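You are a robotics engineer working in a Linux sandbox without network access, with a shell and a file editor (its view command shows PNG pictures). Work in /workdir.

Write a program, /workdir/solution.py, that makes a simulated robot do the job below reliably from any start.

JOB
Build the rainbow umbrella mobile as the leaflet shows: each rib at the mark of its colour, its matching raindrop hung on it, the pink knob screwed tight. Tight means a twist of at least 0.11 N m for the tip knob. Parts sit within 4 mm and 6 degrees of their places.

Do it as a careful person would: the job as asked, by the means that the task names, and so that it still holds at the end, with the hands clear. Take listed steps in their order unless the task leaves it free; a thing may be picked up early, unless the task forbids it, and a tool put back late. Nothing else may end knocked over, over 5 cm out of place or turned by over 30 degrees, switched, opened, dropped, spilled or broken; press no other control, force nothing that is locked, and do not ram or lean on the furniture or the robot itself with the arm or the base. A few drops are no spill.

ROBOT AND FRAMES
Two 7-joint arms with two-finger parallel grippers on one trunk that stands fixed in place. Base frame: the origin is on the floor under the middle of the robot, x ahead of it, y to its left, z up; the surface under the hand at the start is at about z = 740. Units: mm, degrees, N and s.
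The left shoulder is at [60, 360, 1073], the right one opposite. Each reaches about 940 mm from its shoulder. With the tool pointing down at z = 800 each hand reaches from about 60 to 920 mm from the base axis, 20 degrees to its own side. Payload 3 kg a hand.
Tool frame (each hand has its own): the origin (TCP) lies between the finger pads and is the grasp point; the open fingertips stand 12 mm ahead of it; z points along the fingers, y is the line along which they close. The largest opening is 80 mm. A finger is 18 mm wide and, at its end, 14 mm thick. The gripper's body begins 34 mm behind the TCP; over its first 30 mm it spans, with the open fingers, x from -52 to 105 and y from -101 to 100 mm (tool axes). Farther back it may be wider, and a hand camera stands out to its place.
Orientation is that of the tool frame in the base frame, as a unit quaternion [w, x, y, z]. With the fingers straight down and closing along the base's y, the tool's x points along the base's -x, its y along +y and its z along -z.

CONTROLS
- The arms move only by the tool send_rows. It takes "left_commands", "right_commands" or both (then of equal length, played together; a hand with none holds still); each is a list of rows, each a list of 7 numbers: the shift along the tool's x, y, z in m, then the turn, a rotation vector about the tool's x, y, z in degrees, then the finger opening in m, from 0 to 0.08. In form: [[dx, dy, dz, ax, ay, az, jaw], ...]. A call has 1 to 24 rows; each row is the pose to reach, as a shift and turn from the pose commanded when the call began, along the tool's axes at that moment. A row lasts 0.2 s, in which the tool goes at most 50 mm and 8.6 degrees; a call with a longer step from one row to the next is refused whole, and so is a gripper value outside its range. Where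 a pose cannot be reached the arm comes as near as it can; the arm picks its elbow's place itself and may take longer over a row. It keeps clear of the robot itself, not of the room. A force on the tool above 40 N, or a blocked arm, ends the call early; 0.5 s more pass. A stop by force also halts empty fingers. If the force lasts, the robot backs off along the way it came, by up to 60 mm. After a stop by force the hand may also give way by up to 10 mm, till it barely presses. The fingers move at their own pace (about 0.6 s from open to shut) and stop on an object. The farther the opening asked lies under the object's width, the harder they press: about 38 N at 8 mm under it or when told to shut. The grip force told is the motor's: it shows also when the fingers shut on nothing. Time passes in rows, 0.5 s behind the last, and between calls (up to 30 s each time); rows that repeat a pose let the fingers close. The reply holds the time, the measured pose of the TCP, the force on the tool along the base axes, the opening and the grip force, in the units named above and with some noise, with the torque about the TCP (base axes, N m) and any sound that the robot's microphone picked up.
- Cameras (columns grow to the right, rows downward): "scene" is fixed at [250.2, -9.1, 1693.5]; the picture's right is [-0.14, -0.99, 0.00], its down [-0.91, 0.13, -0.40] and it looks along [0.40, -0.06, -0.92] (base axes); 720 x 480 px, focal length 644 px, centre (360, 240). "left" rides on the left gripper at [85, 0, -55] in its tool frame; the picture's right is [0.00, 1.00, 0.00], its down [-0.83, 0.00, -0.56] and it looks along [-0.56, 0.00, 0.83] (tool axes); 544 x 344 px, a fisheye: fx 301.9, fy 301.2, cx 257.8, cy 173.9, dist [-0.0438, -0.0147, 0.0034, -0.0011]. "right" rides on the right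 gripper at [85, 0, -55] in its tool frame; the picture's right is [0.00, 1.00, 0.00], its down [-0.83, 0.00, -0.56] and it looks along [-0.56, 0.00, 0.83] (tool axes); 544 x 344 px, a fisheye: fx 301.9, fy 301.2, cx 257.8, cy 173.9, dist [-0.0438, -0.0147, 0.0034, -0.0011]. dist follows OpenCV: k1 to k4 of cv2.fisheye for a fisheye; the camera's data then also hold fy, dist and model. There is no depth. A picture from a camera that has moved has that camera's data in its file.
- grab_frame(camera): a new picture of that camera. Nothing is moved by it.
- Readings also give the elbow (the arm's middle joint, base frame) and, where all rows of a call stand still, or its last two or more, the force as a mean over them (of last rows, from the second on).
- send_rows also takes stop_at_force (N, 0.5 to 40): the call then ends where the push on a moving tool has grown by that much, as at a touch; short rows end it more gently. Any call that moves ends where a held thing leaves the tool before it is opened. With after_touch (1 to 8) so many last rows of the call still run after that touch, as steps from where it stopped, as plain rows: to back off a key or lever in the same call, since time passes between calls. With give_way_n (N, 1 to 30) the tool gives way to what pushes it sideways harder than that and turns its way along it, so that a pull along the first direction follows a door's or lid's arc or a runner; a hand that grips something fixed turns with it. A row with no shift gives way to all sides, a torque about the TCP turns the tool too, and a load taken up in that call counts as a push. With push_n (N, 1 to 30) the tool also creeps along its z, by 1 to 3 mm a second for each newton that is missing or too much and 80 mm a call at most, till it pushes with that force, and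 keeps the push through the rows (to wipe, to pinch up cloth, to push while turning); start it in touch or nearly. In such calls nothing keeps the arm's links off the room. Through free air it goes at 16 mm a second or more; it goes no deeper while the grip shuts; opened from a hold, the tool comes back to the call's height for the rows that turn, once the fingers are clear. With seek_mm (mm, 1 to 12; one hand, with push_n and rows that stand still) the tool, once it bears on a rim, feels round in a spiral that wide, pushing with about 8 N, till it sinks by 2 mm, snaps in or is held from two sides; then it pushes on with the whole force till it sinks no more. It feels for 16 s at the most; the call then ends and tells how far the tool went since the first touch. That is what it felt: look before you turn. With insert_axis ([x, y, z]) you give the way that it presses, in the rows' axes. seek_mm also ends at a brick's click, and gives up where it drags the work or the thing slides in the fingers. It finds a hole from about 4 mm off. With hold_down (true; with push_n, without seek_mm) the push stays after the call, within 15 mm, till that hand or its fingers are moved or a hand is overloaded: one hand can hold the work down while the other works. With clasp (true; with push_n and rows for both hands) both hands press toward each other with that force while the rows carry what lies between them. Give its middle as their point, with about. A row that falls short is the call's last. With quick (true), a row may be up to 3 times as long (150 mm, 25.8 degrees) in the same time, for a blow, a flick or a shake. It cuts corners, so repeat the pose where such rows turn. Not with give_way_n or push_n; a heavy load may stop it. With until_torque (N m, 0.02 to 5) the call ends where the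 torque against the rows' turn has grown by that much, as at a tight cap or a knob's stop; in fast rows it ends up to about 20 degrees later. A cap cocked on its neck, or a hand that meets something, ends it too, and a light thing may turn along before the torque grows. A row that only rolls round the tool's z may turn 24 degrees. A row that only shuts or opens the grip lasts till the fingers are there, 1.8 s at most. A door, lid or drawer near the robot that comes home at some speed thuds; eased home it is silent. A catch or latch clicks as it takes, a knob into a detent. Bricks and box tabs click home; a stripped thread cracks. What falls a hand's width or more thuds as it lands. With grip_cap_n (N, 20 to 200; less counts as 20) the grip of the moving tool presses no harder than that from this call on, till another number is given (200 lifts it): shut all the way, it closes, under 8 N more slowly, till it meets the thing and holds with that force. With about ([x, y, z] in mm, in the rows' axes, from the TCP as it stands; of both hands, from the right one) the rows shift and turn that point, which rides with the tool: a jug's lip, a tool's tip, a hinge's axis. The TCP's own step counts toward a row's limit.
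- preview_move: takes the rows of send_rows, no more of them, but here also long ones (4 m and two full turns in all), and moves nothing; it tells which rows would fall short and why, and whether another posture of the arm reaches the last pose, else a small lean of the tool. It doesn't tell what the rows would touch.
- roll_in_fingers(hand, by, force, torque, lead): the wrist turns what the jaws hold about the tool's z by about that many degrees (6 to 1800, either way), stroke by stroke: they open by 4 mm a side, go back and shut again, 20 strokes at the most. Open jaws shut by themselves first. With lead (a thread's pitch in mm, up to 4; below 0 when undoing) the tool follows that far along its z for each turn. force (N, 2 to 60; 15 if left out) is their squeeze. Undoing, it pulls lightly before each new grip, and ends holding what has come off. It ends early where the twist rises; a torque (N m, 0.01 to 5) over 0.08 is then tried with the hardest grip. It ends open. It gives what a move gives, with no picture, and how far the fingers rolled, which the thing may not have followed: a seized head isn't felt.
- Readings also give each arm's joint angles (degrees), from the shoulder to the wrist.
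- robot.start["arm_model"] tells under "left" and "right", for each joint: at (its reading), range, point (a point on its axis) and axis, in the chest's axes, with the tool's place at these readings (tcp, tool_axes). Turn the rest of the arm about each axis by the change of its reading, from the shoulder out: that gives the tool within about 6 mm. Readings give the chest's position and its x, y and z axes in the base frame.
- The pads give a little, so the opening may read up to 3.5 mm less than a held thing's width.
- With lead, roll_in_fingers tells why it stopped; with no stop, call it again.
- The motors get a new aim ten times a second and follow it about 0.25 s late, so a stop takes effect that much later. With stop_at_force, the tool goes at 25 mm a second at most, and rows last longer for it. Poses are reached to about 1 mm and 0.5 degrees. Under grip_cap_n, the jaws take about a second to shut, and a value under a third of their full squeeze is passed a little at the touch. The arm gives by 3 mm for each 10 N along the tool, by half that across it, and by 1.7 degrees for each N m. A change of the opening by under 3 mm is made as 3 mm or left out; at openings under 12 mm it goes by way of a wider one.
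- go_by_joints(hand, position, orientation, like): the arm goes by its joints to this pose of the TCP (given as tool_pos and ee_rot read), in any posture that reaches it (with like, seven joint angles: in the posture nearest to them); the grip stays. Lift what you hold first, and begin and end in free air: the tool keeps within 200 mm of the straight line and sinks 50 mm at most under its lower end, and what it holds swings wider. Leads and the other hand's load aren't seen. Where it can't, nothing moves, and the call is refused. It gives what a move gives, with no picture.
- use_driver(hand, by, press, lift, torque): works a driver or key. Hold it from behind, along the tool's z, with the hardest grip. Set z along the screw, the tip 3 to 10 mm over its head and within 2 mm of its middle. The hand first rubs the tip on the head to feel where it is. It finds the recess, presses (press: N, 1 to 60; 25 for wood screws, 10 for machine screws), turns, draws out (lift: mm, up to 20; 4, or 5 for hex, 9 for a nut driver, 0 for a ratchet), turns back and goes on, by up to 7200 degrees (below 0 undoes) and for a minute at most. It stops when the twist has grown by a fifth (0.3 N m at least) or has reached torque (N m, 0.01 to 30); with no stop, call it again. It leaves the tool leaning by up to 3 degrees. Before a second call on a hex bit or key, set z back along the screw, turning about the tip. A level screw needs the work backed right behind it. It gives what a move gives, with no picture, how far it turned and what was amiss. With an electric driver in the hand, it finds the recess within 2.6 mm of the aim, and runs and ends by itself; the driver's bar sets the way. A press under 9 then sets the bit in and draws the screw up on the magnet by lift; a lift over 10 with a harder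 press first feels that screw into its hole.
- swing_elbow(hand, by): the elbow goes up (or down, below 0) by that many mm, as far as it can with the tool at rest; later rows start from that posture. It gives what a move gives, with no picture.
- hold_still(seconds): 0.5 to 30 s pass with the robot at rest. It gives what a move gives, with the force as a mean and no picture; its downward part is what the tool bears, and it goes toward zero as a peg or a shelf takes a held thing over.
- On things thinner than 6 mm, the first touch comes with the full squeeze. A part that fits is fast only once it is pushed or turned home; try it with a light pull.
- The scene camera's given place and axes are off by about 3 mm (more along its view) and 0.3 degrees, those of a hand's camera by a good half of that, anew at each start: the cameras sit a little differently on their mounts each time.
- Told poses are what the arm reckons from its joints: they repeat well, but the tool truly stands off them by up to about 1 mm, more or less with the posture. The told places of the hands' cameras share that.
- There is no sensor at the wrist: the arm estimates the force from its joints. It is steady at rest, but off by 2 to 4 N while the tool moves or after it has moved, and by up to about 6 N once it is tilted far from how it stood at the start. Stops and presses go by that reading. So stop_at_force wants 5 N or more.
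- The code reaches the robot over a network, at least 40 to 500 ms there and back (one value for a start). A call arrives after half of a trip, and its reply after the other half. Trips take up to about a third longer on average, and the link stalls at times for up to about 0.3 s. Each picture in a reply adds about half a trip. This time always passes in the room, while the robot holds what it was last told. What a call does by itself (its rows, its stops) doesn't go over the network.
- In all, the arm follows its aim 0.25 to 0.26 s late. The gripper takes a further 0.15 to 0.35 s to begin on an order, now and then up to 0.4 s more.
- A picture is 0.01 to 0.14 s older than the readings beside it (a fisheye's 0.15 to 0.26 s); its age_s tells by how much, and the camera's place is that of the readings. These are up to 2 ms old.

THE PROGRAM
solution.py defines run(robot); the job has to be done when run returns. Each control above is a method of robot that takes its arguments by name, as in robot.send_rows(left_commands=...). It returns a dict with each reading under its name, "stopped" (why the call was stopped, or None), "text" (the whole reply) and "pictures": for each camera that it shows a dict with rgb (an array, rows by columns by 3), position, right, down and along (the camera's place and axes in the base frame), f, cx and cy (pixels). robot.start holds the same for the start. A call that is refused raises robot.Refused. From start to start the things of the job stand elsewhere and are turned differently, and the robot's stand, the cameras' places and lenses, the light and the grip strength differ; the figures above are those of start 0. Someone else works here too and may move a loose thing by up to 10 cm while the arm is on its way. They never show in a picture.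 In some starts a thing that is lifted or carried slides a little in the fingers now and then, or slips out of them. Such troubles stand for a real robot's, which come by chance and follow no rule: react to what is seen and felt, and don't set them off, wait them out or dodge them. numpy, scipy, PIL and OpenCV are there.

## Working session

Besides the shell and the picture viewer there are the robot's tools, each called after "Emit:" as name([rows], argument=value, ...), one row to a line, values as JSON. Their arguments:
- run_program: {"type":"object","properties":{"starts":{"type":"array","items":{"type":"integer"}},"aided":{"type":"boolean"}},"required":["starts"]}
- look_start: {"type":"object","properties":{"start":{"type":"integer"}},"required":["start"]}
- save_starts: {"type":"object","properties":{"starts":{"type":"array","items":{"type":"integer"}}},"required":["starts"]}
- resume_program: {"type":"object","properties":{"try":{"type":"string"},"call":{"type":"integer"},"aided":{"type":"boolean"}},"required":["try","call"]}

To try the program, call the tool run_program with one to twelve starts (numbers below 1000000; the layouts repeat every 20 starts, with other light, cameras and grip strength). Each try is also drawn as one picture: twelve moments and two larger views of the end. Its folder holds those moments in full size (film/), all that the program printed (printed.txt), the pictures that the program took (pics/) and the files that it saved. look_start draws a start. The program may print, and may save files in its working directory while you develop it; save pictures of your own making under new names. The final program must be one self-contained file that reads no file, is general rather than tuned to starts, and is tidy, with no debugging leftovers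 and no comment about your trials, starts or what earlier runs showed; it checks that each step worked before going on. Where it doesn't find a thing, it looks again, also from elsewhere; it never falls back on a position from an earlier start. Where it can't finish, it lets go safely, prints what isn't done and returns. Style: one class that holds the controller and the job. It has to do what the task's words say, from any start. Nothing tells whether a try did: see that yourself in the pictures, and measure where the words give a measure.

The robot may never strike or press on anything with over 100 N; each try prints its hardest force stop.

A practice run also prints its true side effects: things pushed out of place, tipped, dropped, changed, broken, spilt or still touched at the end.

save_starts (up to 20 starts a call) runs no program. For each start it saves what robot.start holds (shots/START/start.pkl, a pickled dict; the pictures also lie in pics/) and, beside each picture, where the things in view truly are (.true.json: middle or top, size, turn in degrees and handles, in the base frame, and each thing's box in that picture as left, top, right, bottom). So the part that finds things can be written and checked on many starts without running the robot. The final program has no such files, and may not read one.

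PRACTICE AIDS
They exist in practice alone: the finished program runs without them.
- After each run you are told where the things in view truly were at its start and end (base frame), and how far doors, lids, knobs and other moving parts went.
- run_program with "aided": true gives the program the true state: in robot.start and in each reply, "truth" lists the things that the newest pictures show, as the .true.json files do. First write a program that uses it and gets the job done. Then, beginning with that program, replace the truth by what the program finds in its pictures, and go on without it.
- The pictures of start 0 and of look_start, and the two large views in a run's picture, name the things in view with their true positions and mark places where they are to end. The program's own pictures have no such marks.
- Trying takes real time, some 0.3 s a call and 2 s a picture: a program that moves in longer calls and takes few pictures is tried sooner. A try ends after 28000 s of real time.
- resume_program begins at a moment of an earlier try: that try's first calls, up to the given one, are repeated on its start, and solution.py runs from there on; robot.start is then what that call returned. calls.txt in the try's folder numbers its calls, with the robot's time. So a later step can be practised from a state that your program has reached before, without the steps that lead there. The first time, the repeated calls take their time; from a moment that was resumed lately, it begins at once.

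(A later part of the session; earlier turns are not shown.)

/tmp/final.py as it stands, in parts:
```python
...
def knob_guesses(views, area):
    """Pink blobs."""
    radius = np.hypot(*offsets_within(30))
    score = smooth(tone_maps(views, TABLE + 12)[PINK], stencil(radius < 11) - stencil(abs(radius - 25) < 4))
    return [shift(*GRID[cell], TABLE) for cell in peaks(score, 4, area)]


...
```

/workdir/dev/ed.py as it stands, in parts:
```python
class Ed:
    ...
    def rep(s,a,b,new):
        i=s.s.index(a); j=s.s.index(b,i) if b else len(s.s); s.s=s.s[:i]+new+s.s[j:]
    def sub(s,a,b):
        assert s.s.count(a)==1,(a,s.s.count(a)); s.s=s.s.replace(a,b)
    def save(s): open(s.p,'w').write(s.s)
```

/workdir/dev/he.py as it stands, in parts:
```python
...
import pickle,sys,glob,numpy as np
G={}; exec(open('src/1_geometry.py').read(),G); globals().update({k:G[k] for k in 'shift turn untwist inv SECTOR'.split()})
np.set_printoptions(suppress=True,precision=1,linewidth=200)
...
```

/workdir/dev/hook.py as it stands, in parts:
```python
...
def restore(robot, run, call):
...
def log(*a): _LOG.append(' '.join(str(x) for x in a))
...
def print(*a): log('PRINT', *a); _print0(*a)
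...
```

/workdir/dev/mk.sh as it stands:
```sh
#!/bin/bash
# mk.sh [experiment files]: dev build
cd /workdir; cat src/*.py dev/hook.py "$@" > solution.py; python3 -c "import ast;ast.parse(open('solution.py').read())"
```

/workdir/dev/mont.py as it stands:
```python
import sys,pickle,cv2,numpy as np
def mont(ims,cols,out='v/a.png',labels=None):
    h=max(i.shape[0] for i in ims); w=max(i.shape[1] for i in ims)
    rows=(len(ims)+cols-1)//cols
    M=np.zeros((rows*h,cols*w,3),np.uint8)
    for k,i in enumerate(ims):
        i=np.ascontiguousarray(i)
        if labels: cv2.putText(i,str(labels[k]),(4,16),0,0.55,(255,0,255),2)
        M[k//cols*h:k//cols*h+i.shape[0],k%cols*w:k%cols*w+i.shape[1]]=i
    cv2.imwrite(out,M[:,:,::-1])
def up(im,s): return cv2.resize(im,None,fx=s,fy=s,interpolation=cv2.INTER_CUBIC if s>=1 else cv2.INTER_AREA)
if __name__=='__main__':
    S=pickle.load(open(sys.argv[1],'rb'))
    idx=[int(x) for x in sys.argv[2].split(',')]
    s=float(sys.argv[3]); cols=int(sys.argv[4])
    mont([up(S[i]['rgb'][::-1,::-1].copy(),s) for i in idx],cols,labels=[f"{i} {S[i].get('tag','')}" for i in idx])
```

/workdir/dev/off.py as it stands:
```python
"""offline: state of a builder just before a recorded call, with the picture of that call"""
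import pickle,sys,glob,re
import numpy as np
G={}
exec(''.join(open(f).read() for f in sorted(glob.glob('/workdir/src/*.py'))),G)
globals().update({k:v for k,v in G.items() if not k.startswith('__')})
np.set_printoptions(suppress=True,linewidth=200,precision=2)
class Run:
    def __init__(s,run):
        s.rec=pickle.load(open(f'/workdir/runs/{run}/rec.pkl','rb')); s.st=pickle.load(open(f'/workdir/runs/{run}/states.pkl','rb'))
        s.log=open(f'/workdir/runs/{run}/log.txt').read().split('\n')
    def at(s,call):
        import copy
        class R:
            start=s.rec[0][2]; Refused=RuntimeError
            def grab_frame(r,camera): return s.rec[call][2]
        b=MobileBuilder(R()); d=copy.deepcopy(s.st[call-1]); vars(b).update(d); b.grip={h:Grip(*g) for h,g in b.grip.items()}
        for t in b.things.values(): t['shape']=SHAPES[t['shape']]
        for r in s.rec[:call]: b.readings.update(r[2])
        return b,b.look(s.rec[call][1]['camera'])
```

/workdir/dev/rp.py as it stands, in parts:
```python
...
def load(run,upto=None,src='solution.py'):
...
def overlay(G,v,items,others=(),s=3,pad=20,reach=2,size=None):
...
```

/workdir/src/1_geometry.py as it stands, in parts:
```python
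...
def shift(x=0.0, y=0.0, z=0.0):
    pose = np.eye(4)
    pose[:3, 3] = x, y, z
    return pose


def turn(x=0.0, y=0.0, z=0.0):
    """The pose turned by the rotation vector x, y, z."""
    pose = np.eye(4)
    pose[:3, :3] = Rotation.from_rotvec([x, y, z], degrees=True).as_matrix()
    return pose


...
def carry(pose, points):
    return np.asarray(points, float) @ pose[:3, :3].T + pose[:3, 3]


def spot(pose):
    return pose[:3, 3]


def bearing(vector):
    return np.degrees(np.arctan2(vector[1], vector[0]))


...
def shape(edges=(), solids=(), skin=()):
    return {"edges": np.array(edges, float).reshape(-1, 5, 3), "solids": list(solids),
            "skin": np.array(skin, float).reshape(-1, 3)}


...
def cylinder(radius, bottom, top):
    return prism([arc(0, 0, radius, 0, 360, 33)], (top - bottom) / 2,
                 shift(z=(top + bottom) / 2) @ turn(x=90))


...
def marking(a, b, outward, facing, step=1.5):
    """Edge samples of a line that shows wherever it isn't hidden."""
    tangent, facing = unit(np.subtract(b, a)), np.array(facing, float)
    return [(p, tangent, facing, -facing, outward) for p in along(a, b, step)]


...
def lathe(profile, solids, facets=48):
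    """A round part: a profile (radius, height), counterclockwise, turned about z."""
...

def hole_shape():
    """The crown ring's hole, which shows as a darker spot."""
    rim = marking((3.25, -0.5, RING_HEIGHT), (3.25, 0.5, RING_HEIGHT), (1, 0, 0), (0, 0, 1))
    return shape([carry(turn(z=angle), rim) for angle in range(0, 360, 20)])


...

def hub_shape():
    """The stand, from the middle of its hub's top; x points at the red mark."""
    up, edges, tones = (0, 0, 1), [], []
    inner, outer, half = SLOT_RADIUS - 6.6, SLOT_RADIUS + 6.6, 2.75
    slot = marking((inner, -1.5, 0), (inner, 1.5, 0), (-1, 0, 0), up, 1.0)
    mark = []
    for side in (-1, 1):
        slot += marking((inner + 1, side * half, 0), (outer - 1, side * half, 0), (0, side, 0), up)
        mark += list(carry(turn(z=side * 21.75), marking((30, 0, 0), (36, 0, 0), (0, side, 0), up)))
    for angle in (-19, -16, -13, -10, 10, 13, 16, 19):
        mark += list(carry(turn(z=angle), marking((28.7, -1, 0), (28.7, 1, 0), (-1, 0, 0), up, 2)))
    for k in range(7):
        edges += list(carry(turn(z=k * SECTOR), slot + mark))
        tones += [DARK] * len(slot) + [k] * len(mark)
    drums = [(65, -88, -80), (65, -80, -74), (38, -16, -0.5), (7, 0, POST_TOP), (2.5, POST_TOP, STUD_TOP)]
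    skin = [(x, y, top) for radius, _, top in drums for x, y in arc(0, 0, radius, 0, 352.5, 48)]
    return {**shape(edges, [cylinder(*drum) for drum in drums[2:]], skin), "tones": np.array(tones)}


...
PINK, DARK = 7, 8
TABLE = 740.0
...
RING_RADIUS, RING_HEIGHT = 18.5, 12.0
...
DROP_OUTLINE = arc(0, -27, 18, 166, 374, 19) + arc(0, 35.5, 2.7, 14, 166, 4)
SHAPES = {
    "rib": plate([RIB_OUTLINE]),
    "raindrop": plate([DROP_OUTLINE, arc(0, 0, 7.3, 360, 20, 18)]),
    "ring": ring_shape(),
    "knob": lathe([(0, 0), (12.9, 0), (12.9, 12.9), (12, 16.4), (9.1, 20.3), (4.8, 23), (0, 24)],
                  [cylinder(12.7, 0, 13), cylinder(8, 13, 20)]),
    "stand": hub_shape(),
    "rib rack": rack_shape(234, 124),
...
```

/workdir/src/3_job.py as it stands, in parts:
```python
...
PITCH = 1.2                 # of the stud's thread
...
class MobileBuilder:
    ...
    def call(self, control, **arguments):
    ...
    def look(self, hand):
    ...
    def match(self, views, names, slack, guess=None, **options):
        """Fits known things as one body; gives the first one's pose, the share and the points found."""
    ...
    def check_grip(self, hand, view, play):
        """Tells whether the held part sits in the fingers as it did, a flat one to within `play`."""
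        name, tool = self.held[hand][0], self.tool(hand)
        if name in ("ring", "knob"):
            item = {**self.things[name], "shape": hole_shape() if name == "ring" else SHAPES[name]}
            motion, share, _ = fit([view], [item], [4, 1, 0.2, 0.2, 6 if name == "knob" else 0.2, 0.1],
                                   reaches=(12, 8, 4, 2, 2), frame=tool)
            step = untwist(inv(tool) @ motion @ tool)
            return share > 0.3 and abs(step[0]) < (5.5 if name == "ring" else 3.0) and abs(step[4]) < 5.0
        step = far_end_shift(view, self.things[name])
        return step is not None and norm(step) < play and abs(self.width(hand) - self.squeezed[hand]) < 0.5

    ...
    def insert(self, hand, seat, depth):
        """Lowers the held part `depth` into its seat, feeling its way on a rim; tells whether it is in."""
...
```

View /workdir/v/a.png

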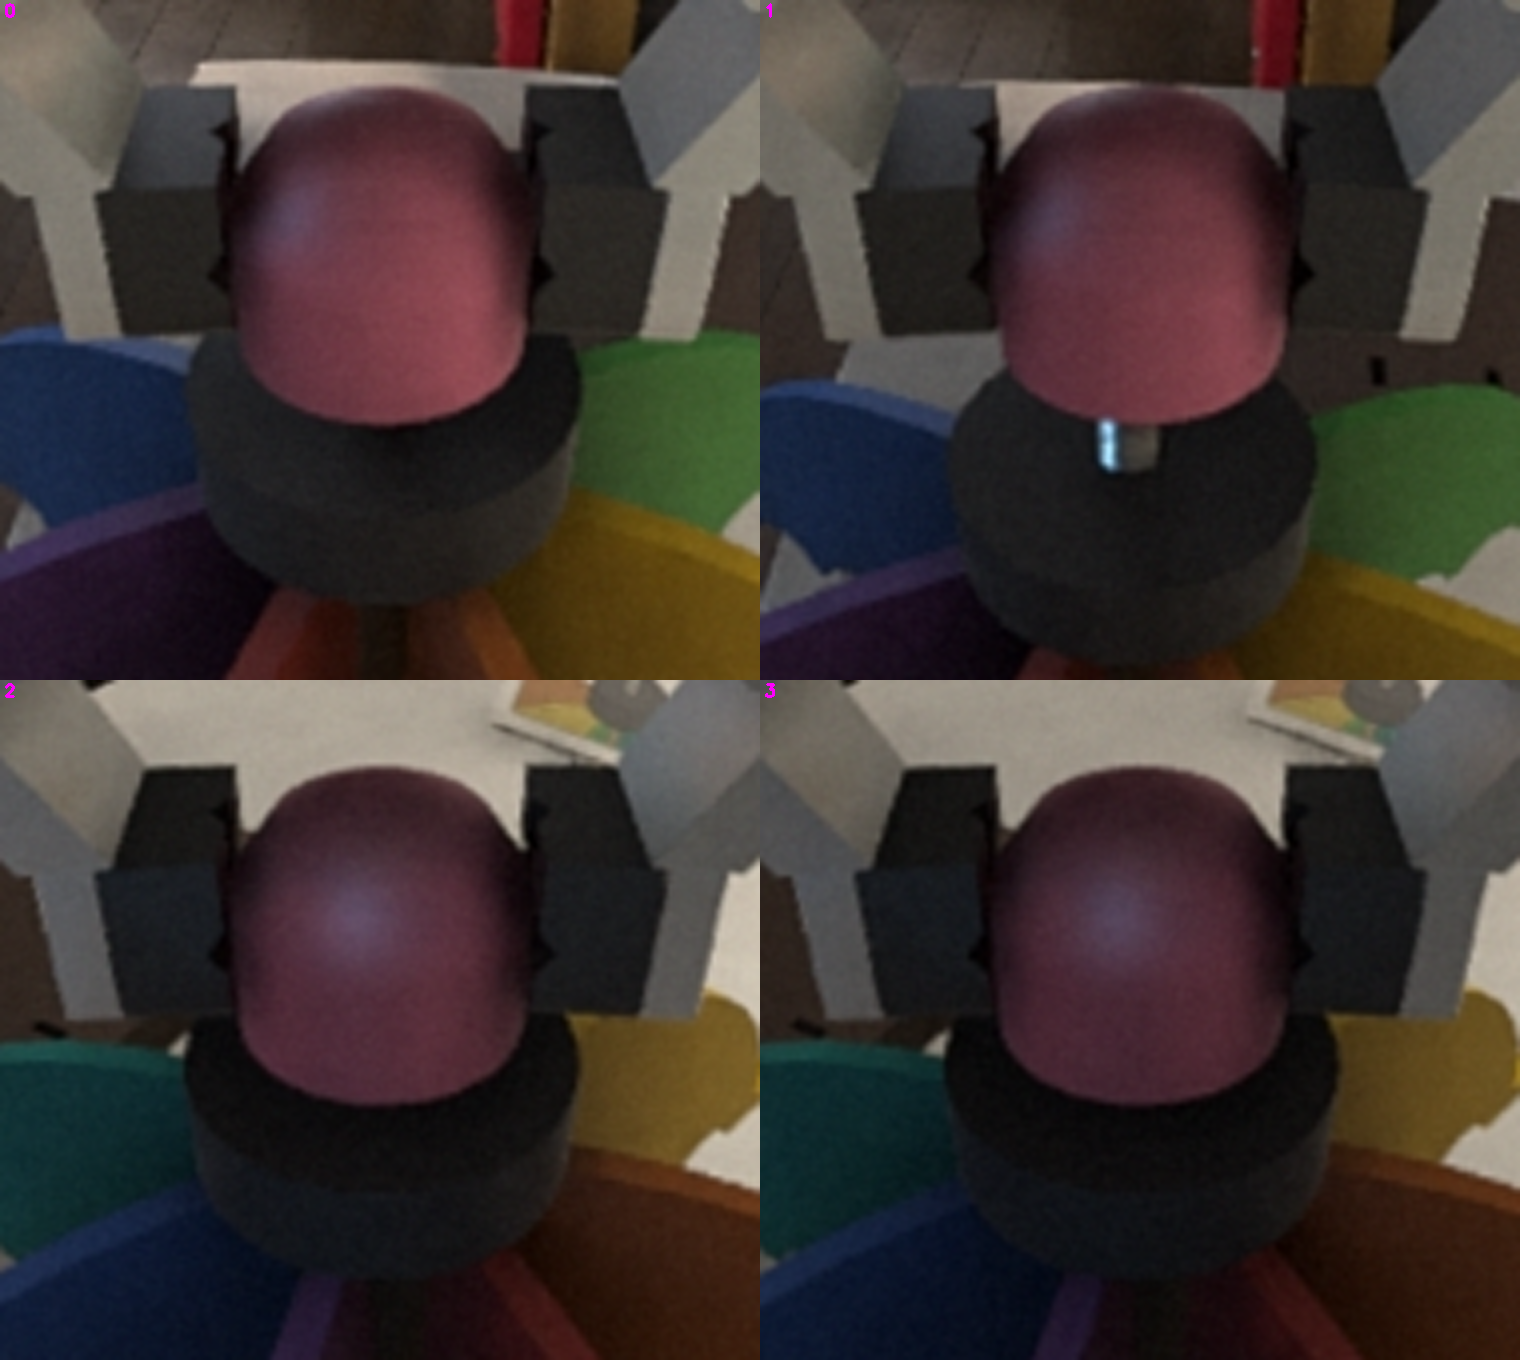

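```bash
cd /workdir && cat > dev/x14.py <<'E'

def experiment(robot):
    b = restore(robot, '044_start709', 230)
    h = 'right'
    del b.held[h]
    b.call("roll_in_fingers", hand=h, by=90, force=15.0, lead=PITCH)
    b.look(h)
    b.call("hold_still", seconds=1.0)
    b.look(h)
    b.call("roll_in_fingers", hand=h, by=90, force=15.0, lead=PITCH)
    b.look(h)
    b.call("roll_in_fingers", hand=h, by=90, force=15.0, lead=PITCH)
    b.look(h)
E
dev/mk.sh dev/x14.py
```

```text
(no output)
```

Emit:
resume_program(try="044_start709", call=230)

```text
start 709: the program ran to its end; ended at 453 s after 0 calls; force stops 0; side effects: mobile knob is still touched; picture: runs/046_start709/film.png
truly, at the start (base frame, mm): mobile stand middle [647.0, -72.0, 824.0], turned 136.0 degrees; umbrella rib middle [545.0, 183.0, 779.0], turned 90.0 degrees; raindrop pendant middle [650.0, -287.0, 784.0], turned -90.0 degrees; umbrella rib middle [650.0, 183.0, 779.0], turned 90.0 degrees; raindrop pendant middle [714.0, -287.0, 784.0], turned -90.0 degrees; umbrella rib middle [755.0, 183.0, 779.0], turned 90.0 degrees; raindrop pendant middle [554.0, -223.0, 784.0], turned -90.0 degrees; umbrella rib middle [615.0, 183.0, 779.0], turned 90.0 degrees; raindrop pendant middle [618.0, -223.0, 784.0], turned -90.0 degrees; umbrella rib middle [720.0, 183.0, 779.0], turned 90.0 degrees; raindrop pendant middle [682.0, -223.0, 784.0], turned -90.0 degrees; umbrella rib middle [580.0, 183.0, 779.0], turned 90.0 degrees; raindrop pendant middle [746.0, -223.0, 784.0], turned -90.0 degrees; umbrella rib middle [685.0, 183.0, 779.0], turned 90.0 degrees; raindrop pendant middle [586.0, -287.0, 784.0], turned -90.0 degrees; crown ring middle [797.0, 49.0, 746.0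], turned -55.0 degrees
truly, at the end (base frame, mm): mobile stand middle [560.0, -35.0, 824.0], turned 133.0 degrees; umbrella rib middle [537.0, -93.0, 849.0], turned -112.0 degrees; raindrop pendant middle [650.0, -287.0, 784.0], turned -90.0 degrees; umbrella rib middle [591.0, -89.0, 849.0], turned -60.0 degrees; raindrop pendant middle [714.0, -287.0, 784.0], turned -90.0 degrees; umbrella rib middle [621.0, -45.0, 849.0], turned -9.0 degrees; raindrop pendant middle [554.0, -223.0, 784.0], turned -90.0 degrees; umbrella rib middle [606.0, 7.0, 849.0], turned 43.0 degrees; raindrop pendant middle [618.0, -223.0, 784.0], turned -90.0 degrees; umbrella rib middle [556.0, 27.0, 849.0], turned 94.0 degrees; raindrop pendant middle [682.0, -223.0, 784.0], turned -90.0 degrees; umbrella rib middle [508.0, 1.0, 849.0], turned 145.0 degrees; raindrop pendant middle [746.0, -223.0, 784.0], turned -90.0 degrees; umbrella rib middle [500.0, -54.0, 849.0], turned -163.0 degrees; raindrop pendant middle [586.0, -287.0, 784.0], turned -90.0 degrees; crown ring middle [560.0, -35.0, 893.0], turned 178.0 degrees
Traceback (most recent call last):
  File "solution.py", line 1801, in run
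    try: (globals().get('experiment') or _run0)(Spy(robot, replay))
         ~~~~~~~~~~~~~~~~~~~~~~~~~~~~~~~~~~~~~~^^^^^^^^^^^^^^^^^^^^
  File "solution.py", line 1820, in experiment
    del b.held[h]
        ~~~~~~^^^
KeyError: 'right'
```

```bash
cd /workdir && cut -c1-220 runs/046_start709/log.txt; python3 - <<'E'
import sys,pickle; sys.path.insert(0,'dev')
from mont import *
rec=pickle.load(open('runs/046_start709/rec.pkl','rb'))
P=[r[2]['pictures']['right']['rgb'] for r in rec if r[0]=='grab_frame']
mont([up(p[::-1,::-1][0:170,190:380].copy(),2) for p in P],4,labels=list(range(len(P))))
E
```

```text
Traceback (most recent call last):
  File "solution.py", line 1801, in run
    try: (globals().get('experiment') or _run0)(Spy(robot, replay))
         ~~~~~~~~~~~~~~~~~~~~~~~~~~~~~~~~~~~~~~^^^^^^^^^^^^^^^^^^^^
  File "solution.py", line 1820, in experiment
    del b.held[h]
        ~~~~~~^^^
KeyError: 'right'

PRINT Traceback (most recent call last):
  File "solution.py", line 1801, in run
    try: (globals().get('experiment') or _run0)(Spy(robot, replay))
         ~~~~~~~~~~~~~~~~~~~~~~~~~~~~~~~~~~~~~~^^^^^^^^^^^^^^^^^^^^
  File "solution.py", line 1820, in experiment
    del b.held[h]
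        ~~~~~~^^^
KeyError: 'right'
Traceback (most recent call last):
  File "<stdin>", line 5, in <module>
  File "/workdir/dev/mont.py", line 3, in mont
    h=max(i.shape[0] for i in ims); w=max(i.shape[1] for i in ims)
ValueError: max() iterable argument is empty
```

View /workdir/v/a.png

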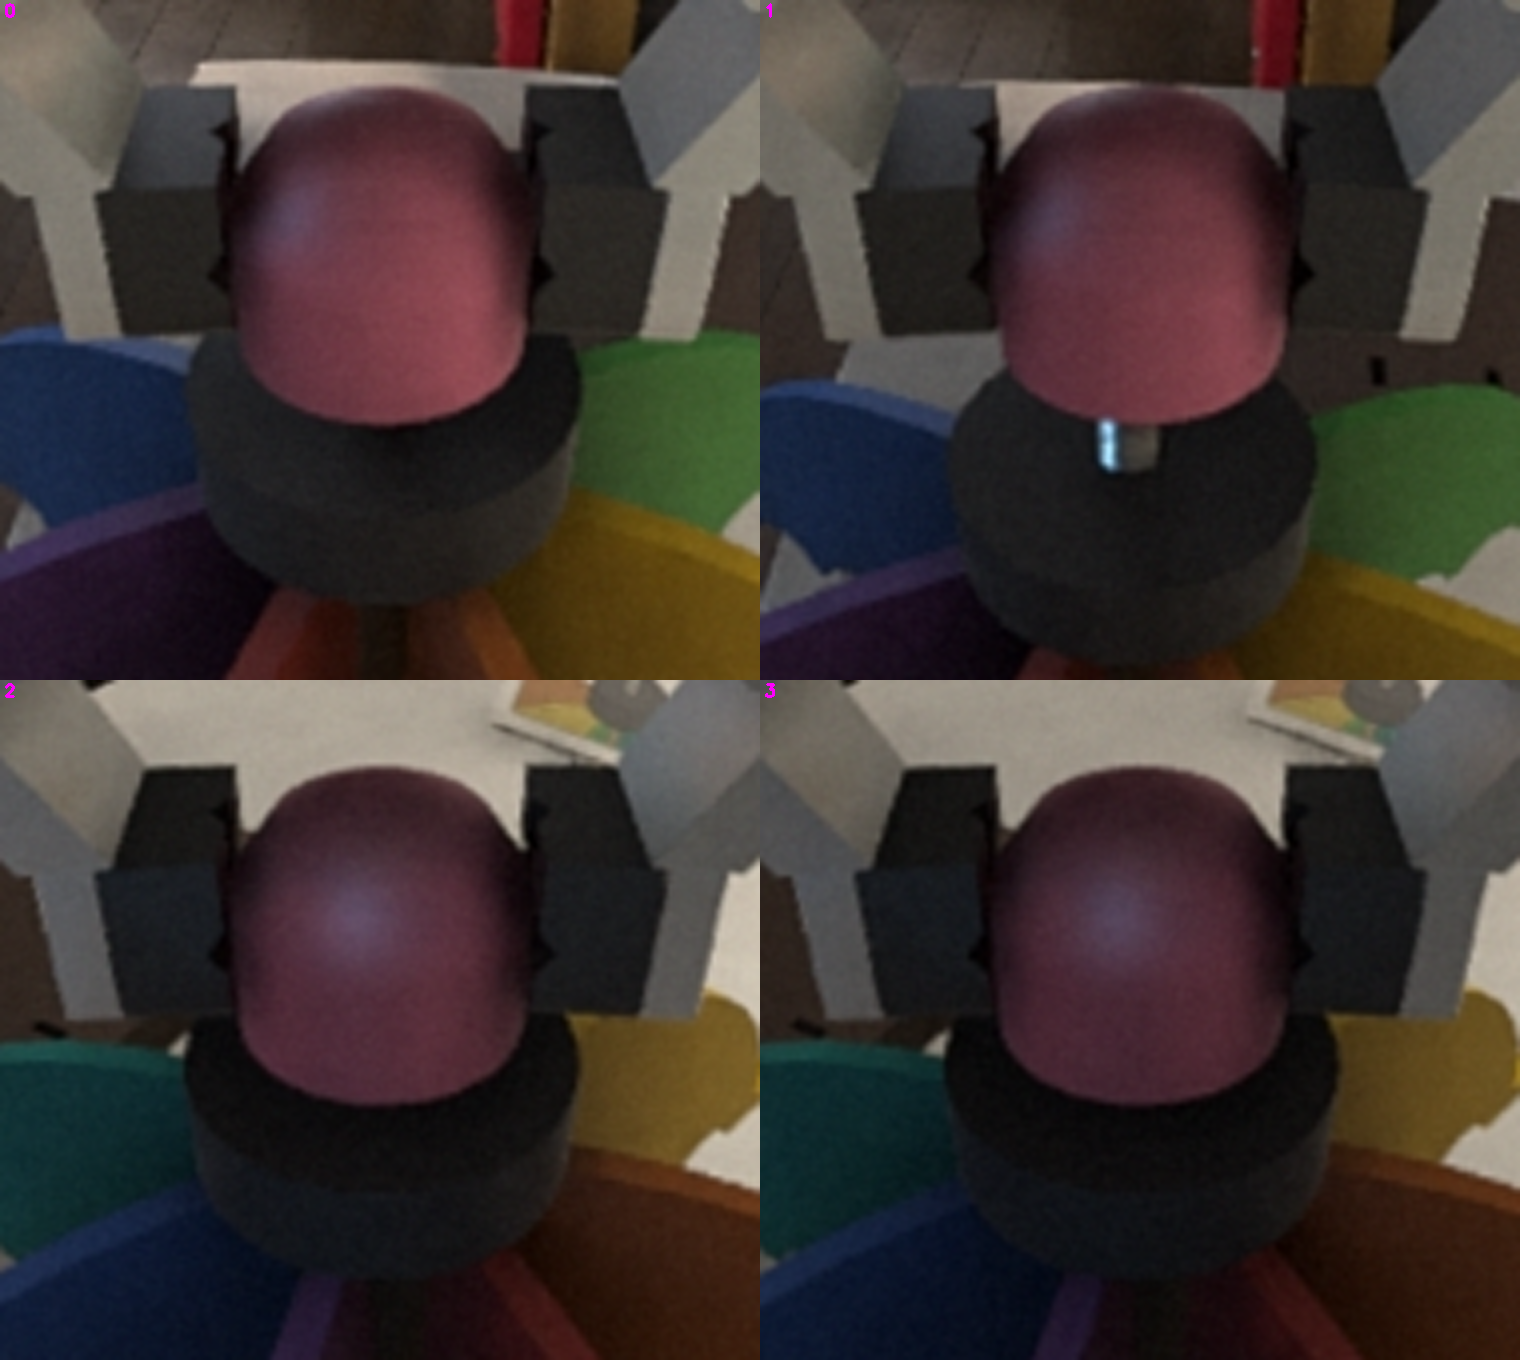

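```bash
cd /workdir && sed -i '/del b.held/d' dev/x14.py && dev/mk.sh dev/x14.py
```

```text
(no output)
```

Emit:
resume_program(try="044_start709", call=230)

```text
start 709: the program ran to its end; ended at 468 s after 8 calls; force stops 0; side effects: none; picture: runs/047_start709/film.png
truly, at the start (base frame, mm): mobile stand middle [647.0, -72.0, 824.0], turned 136.0 degrees; umbrella rib middle [545.0, 183.0, 779.0], turned 90.0 degrees; raindrop pendant middle [650.0, -287.0, 784.0], turned -90.0 degrees; umbrella rib middle [650.0, 183.0, 779.0], turned 90.0 degrees; raindrop pendant middle [714.0, -287.0, 784.0], turned -90.0 degrees; umbrella rib middle [755.0, 183.0, 779.0], turned 90.0 degrees; raindrop pendant middle [554.0, -223.0, 784.0], turned -90.0 degrees; umbrella rib middle [615.0, 183.0, 779.0], turned 90.0 degrees; raindrop pendant middle [618.0, -223.0, 784.0], turned -90.0 degrees; umbrella rib middle [720.0, 183.0, 779.0], turned 90.0 degrees; raindrop pendant middle [682.0, -223.0, 784.0], turned -90.0 degrees; umbrella rib middle [580.0, 183.0, 779.0], turned 90.0 degrees; raindrop pendant middle [746.0, -223.0, 784.0], turned -90.0 degrees; umbrella rib middle [685.0, 183.0, 779.0], turned 90.0 degrees; raindrop pendant middle [586.0, -287.0, 784.0], turned -90.0 degrees; crown ring middle [797.0, 49.0, 746.0], turned -55.0 degrees
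truly, at the end (base frame, mm): mobile stand middle [560.0, -35.0, 824.0], turned 133.0 degrees; umbrella rib middle [537.0, -93.0, 849.0], turned -112.0 degrees; raindrop pendant middle [650.0, -287.0, 784.0], turned -90.0 degrees; umbrella rib middle [591.0, -89.0, 849.0], turned -60.0 degrees; raindrop pendant middle [714.0, -287.0, 784.0], turned -90.0 degrees; umbrella rib middle [621.0, -45.0, 849.0], turned -9.0 degrees; raindrop pendant middle [554.0, -223.0, 784.0], turned -90.0 degrees; umbrella rib middle [605.0, 8.0, 849.0], turned 43.0 degrees; raindrop pendant middle [618.0, -223.0, 784.0], turned -90.0 degrees; umbrella rib middle [555.0, 27.0, 849.0], turned 94.0 degrees; raindrop pendant middle [682.0, -223.0, 784.0], turned -90.0 degrees; umbrella rib middle [508.0, 1.0, 849.0], turned 145.0 degrees; raindrop pendant middle [746.0, -223.0, 784.0], turned -90.0 degrees; umbrella rib middle [500.0, -54.0, 849.0], turned -163.0 degrees; raindrop pendant middle [586.0, -287.0, 784.0], turned -90.0 degrees; crown ring middle [560.0, -35.0, 893.0], turned 178.0 degrees
```

```bash
cd /workdir && cut -c1-220 runs/047_start709/log.txt; python3 - <<'E'
import sys,pickle; sys.path.insert(0,'dev')
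from mont import *
rec=pickle.load(open('runs/047_start709/rec.pkl','rb'))
P=[r[2]['pictures']['right']['rgb'] for r in rec if r[0]=='grab_frame']
mont([up(p[::-1,::-1][0:170,190:380].copy(),2) for p in P],4,labels=list(range(len(P))))
E
```

```text
#1 roll r 0 {'hand': 'right', 'by': 90, 'force': 15.0, 'lead': 1.2} p [561.3 -34.5 922.6] F [0.7 1.  1.9] M -0.04 w 38.9 t 460.6 
     text: heard: thud | fingers rolled: 90.0 | strokes: 2
#2 picture right
#3 hold r 0 {'seconds': 1.0} p [561.3 -34.5 922.6] F [0.7 1.1 1.7] M -0.03 w 38.9 t 462.4 
#4 picture right
#5 roll r 0 {'hand': 'right', 'by': 90, 'force': 15.0, 'lead': 1.2} p [561.3 -34.5 922.6] F [0.7 1.  1.8] M -0.06 w 0.0 t 465.1 STOP the jaws are shut, and hold nothing
     text: fingers rolled: 0.0 | strokes: 0
#6 picture right
#7 roll r 0 {'hand': 'right', 'by': 90, 'force': 15.0, 'lead': 1.2} p [561.3 -34.5 922.6] F [0.5 1.2 1.7] M -0.05 w 0.0 t 467.4 STOP the jaws are shut, and hold nothing
     text: fingers rolled: 0.0 | strokes: 0
#8 picture right
```

```bash
cd /workdir && python3 - <<'E'
import glob,re,collections
C=collections.Counter()
for f in sorted(glob.glob('runs/0[34][2-4]*/log.txt')):
    L=open(f).read().split('\n'); cur=None; seq=[]; out=[]
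    def flush():
        if cur and len(seq)!=3: out.append(cur+': '+' '.join(seq))
    for l in L:
        if l.startswith('====='): flush(); cur=l[6:].replace('mount_rib ','').replace('hang_raindrop ','') if 'mount_rib' in l or 'hang_' in l else None; seq=[]
        if 'far end' in l: seq.append('N' if 'None' in l else l.split('[')[1].split()[0])
    flush()
    if out: print(f[5:17], ' | '.join(out)[:330])
E
```

```text
032_start2/l red rib: 0.14 0.59 0.24 -0.18 -0.18 | red raindrop: -0.68 0.16 -0.36 -0.36
033_start500 red raindrop: 0.11 1.83 -0.24 0.4 0.22 0.22 | orange raindrop: -0.19 0.49 0.49 0.39 0.38 0.42 0.42 | purple raindrop: N -0.35 N 0.46 0.24 0.03 0.03
033_start501 red rib: 0.61 0.1 0.27 0.27
033_start502 yellow rib: -2.82 1.22 -0.05 -0.29 -0.29 1.09 -0.31 0.17 0.17 | red raindrop:  | red raindrop:  | yellow raindrop: -1.34 0.2 -0.11 -0.11 | red raindrop:  | red raindrop:  | teal raindrop: -1.48 0.37 0.42 0.42 | red raindrop: 1.15 -0.14 -0.2 -0.2
033_start503 red raindrop: 2.81 0.51 0.38 0.7 0.7 | yellow raindrop: 
033_start504 teal rib: -2.57 -0.94 -0.16 -0.11 -0.11 | blue raindrop: 3.49 0.62 -0.55 -0.28 -0.28
033_start506 teal raindrop: 1.45 1.39 -0.09 1.25 1.6 0.38 1.04 1.47 1.47
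033_start507 teal raindrop: 1.39 1.43 -0.37 0.26 0.42 0.42
033_start508 blue raindrop: 0.68 0.27 0.39 0.39 | purple raindrop: 0.98 1.04 1.37 1.13 0.99 0.77 0.77
033_start509 red raindrop: 2.58 -0.55 -1.26 -1.17 -1.17 | orange raindrop: -0.95 -1.43 -0.43 -0.72 -1.49 -0.39 -1.04 -1.65 -1.65 | green raindrop: -0.45 -0.45 -0.67 -0.67
034_start610 purple raindrop: 0.8 1.25 1.66 -0.26 -0. -0.
034_start611 blue raindrop: 1.07 1.26 0.72 0.07 0.12 0.12
034_start615 orange raindrop: 0.5 2.13 -0.17 0.95 -0.67 -0.67
034_start616 green rib: 0.79 -0.67 -0.37 -0.37 | red raindrop: 1.68 3.68 N 1.69 1.45 1. 0.65 0.46 0.39 0.39 | yellow raindrop: 1.08 1.29 1.16 0.56 1.32 1.32
034_start617 purple raindrop: 1.96 1.65 1.27 0.43 -0.36 -0.36
034_start618 red rib: -1.86 -0.53 -0.43 -0.43 | yellow raindrop: 0.76 1.23 1.33 -0.19 0.18 0.18
034_start619 red rib: N -2.71 -0.06 -0.13 -0.13 | green raindrop: 1.69 | green raindrop:  | green raindrop:  | green raindrop: 
042_start600 yellow raindrop: 1.66 1.49 0.64 0.84 0.87 0.87
042_start601 orange raindrop: 0.74 2.14 0.65 0.02 -0.61 -0.61
042_start602 red rib: 1.62 -0.19 -0.43 -0.43
042_start603 yellow raindrop: 1.02 1.23 0.78 0.26 -0.01 -0.01
042_start604 red rib: N 0.47 0.76 -0.04 0.05 0.05 | orange rib: N 0.96 -0.44 -0.48 -0.48 | orange raindrop: 0.86 1.95 -0.28 0.91 0.17 0.17
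042_start606 green raindrop: 1.28 1.45 -0.6 -0.41 -0.31 -0.31
043_start609 green raindrop: 0.99 1.28 0.21 0. 0.49 0.49
044_start702 yellow raindrop: 1.4 1.25 -0.02 -0.33 -0.49 -0.49 | purple raindrop: 1.2 1.23 -0.16 0.13 -0.13 -0.13
044_start703 red rib: -0.83 N 0.36 N 1.16 N 0.54 N 0.59 0.9 0.31 N 0.54 0.33 N 0.77 -0.17 N 1.11 0.19 N 0.7 0.54 N 0.65 N 0.38 -0.31 N -0.19 N 0.53 0.76 N 0.12 N 0.01 N 0.91 N 0.17 0.54 N 0.89 N 0.62 N 0.43 N 1.04 0.91 -0.1 N 0.25 N 0.95 0.15 N 0.79 0.55 N 0.45 1.29 N 0.18 N 0.9 N 0.79 N -0.05 1.19 0.2 N 0.38 N 0.73 N 0.9 N 1.27
044_start704 yellow raindrop: 2. 1.74 0.91 -0.02 -0.1 -0.1
044_start707 orange raindrop: 2.7 -0.91 1.35 1.01 1.01
044_start709 yellow rib: -0.18 0.26 0.75 0.58 0.58
044_start712 orange raindrop: 1.02 1.32 -0.48 -0.01 -0.02 -0.02 | yellow raindrop: 1.22 2.3 -0.74 1.19 0.68 0.68
```

```bash
cd /workdir && cp -r src dev/src_v3 && python3 - <<'E'
import sys; sys.path.insert(0,'dev')
from ed import Ed
e=Ed('src/1_geometry.py')
e.rep('def hole_shape():','def hub_shape():','''def hole_shape(radius, height, facing):
    """A hole along z, which shows as a darker spot."""
    rim = marking((radius, -0.5, height), (radius, 0.5, height), (1, 0, 0), (0, 0, facing))
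    return shape([carry(turn(z=angle), rim) for angle in range(0, 360, 20)])


def ring_shape():
    """The crown ring, from the middle of its bottom."""
    ring = lathe([(0, 0), (RING_RADIUS, 0), (RING_RADIUS, RING_HEIGHT), (0, RING_HEIGHT)],
                 [cylinder(RING_RADIUS - 0.2, 0, RING_HEIGHT - 0.1)])
    return {**ring, "edges": np.concatenate([ring["edges"], RING_HOLE["edges"]])}


def knob_shape():
    """The knob, from the middle of its bottom."""
    knob = lathe([(0, 0), (12.9, 0), (12.9, 12.9), (12, 16.4), (9.1, 20.3), (4.8, 23), (0, 24)],
                 [cylinder(12.7, 0.1, 13), cylinder(8, 13, 20)])
    hole = hole_shape(3.0, 0.0, -1)["edges"]
    return {**knob, "edges": np.concatenate([knob["edges"], hole]),
            "tones": np.repeat([PINK, DARK], [len(knob["edges"]), len(hole)])}


''')
e.sub('''    "knob": lathe([(0, 0), (12.9, 0), (12.9, 12.9), (12, 16.4), (9.1, 20.3), (4.8, 23), (0, 24)],
                  [cylinder(12.7, 0, 13), cylinder(8, 13, 20)]),
''','''    "knob": knob_shape(),
''')
e.sub('''SHAPES = {
''','''RING_HOLE = hole_shape(3.25, RING_HEIGHT, 1)
SHAPES = {
''')
e.save()
e=Ed('src/3_job.py')
e.sub('hole_shape() if name == "ring"','RING_HOLE if name == "ring"')
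e.save()
E
cat > dev/kn.py <<'E'
import sys,time; sys.path.insert(0,'dev')
from off import *
from mont import *
import rp
R=Run('044_start709')
def views(calls):
    V=[]
    for c in calls: b,v=R.at(c); V.append(v)
    return b,V
def kp(mid,az,th): return shift(*mid)@turn(z=az)@turn(y=th)@shift(z=-10.5)
if __name__=='__main__':
  ims=[]
  for calls in ([238,240,242,244],[263,265,268,270],[298,300,302,304][1:]+[297]):
    calls=[c for c in calls if R.rec[c][0]=='grab_frame']
    b,V=views(calls); g=knob_guesses(V,b.area); print([spot(x) for x in g])
    g=min(g,key=lambda x:norm(spot(x)[:2]-(566,45))); t=time.time(); res=[]
    for th in (100,150):
        for az in range(0,360,60):
            mid=(*spot(g)[:2],TABLE+13.1)
            p,s,n=b.match(V,['knob'],[8,8,3,25,25,25],kp(mid,az,th),reaches=(14,9,6,4,2.5,2),frame=shift(*mid))
            res.append((s*n,s,n,p))
    print(time.time()-t)
    for sc,s,n,p in sorted(res,key=lambda r:-r[0])[:6]: print('%.2f %d'%(s,n),carry(p,(0,0,10.5)),'az %.0f th %.0f'%(bearing(p[:3,2]),np.degrees(np.arccos(p[2,2]))))
    p=max(res,key=lambda r:r[0])[3]
    for v in V:
        im=rp.overlay(G,v,[{**b.things['knob'],'pose':p}],[t for n,t in b.things.items() if n!='knob'],s=5,pad=8,size=(300,300)); ims.append(im)
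  mont(ims,4)
E
python3 dev/kn.py
```

```text
[array([570.,  46., 740.]), array([ 628., -144.,  740.]), array([608.,  -8., 740.]), array([588., -38., 740.])]
0.8452410697937012
0.90 170 [566.01  45.93 753.55] az 71 th 134
0.90 170 [566.01  45.92 753.55] az 71 th 135
0.90 169 [566.    45.93 753.55] az 71 th 135
0.89 162 [566.03  45.9  753.53] az 71 th 135
0.74 120 [566.04  45.86 753.38] az 108 th 64
0.59 108 [566.39  42.27 753.46] az -46 th 148
[array([568.,  48., 740.]), array([560., 354., 740.]), array([602., 358., 740.]), array([560., 384., 740.])]
0.9753482341766357
0.90 334 [566.28  46.67 752.52] az 72 th 134
0.89 333 [566.27  46.67 752.52] az 72 th 133
0.89 332 [566.3   46.68 752.59] az 72 th 133
0.87 327 [566.34  46.64 752.55] az 71 th 133
0.62 215 [566.14  46.7  752.92] az 95 th 84
0.49 182 [564.72  44.59 753.89] az -161 th 133
[array([568.,  38., 740.]), array([568.,  68., 740.]), array([554., 248., 740.]), array([582., 384., 740.])]
0.8361289501190186
0.71 164 [566.59  46.07 751.28] az 54 th 162
0.78 147 [564.71  42.85 750.2 ] az 150 th 78
0.70 163 [566.76  45.57 750.89] az 22 th 161
0.78 144 [566.74  46.43 751.38] az 67 th 109
0.68 157 [566.73  45.73 751.04] az 34 th 160
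0.68 152 [565.32  43.76 752.57] az -121 th 70
```

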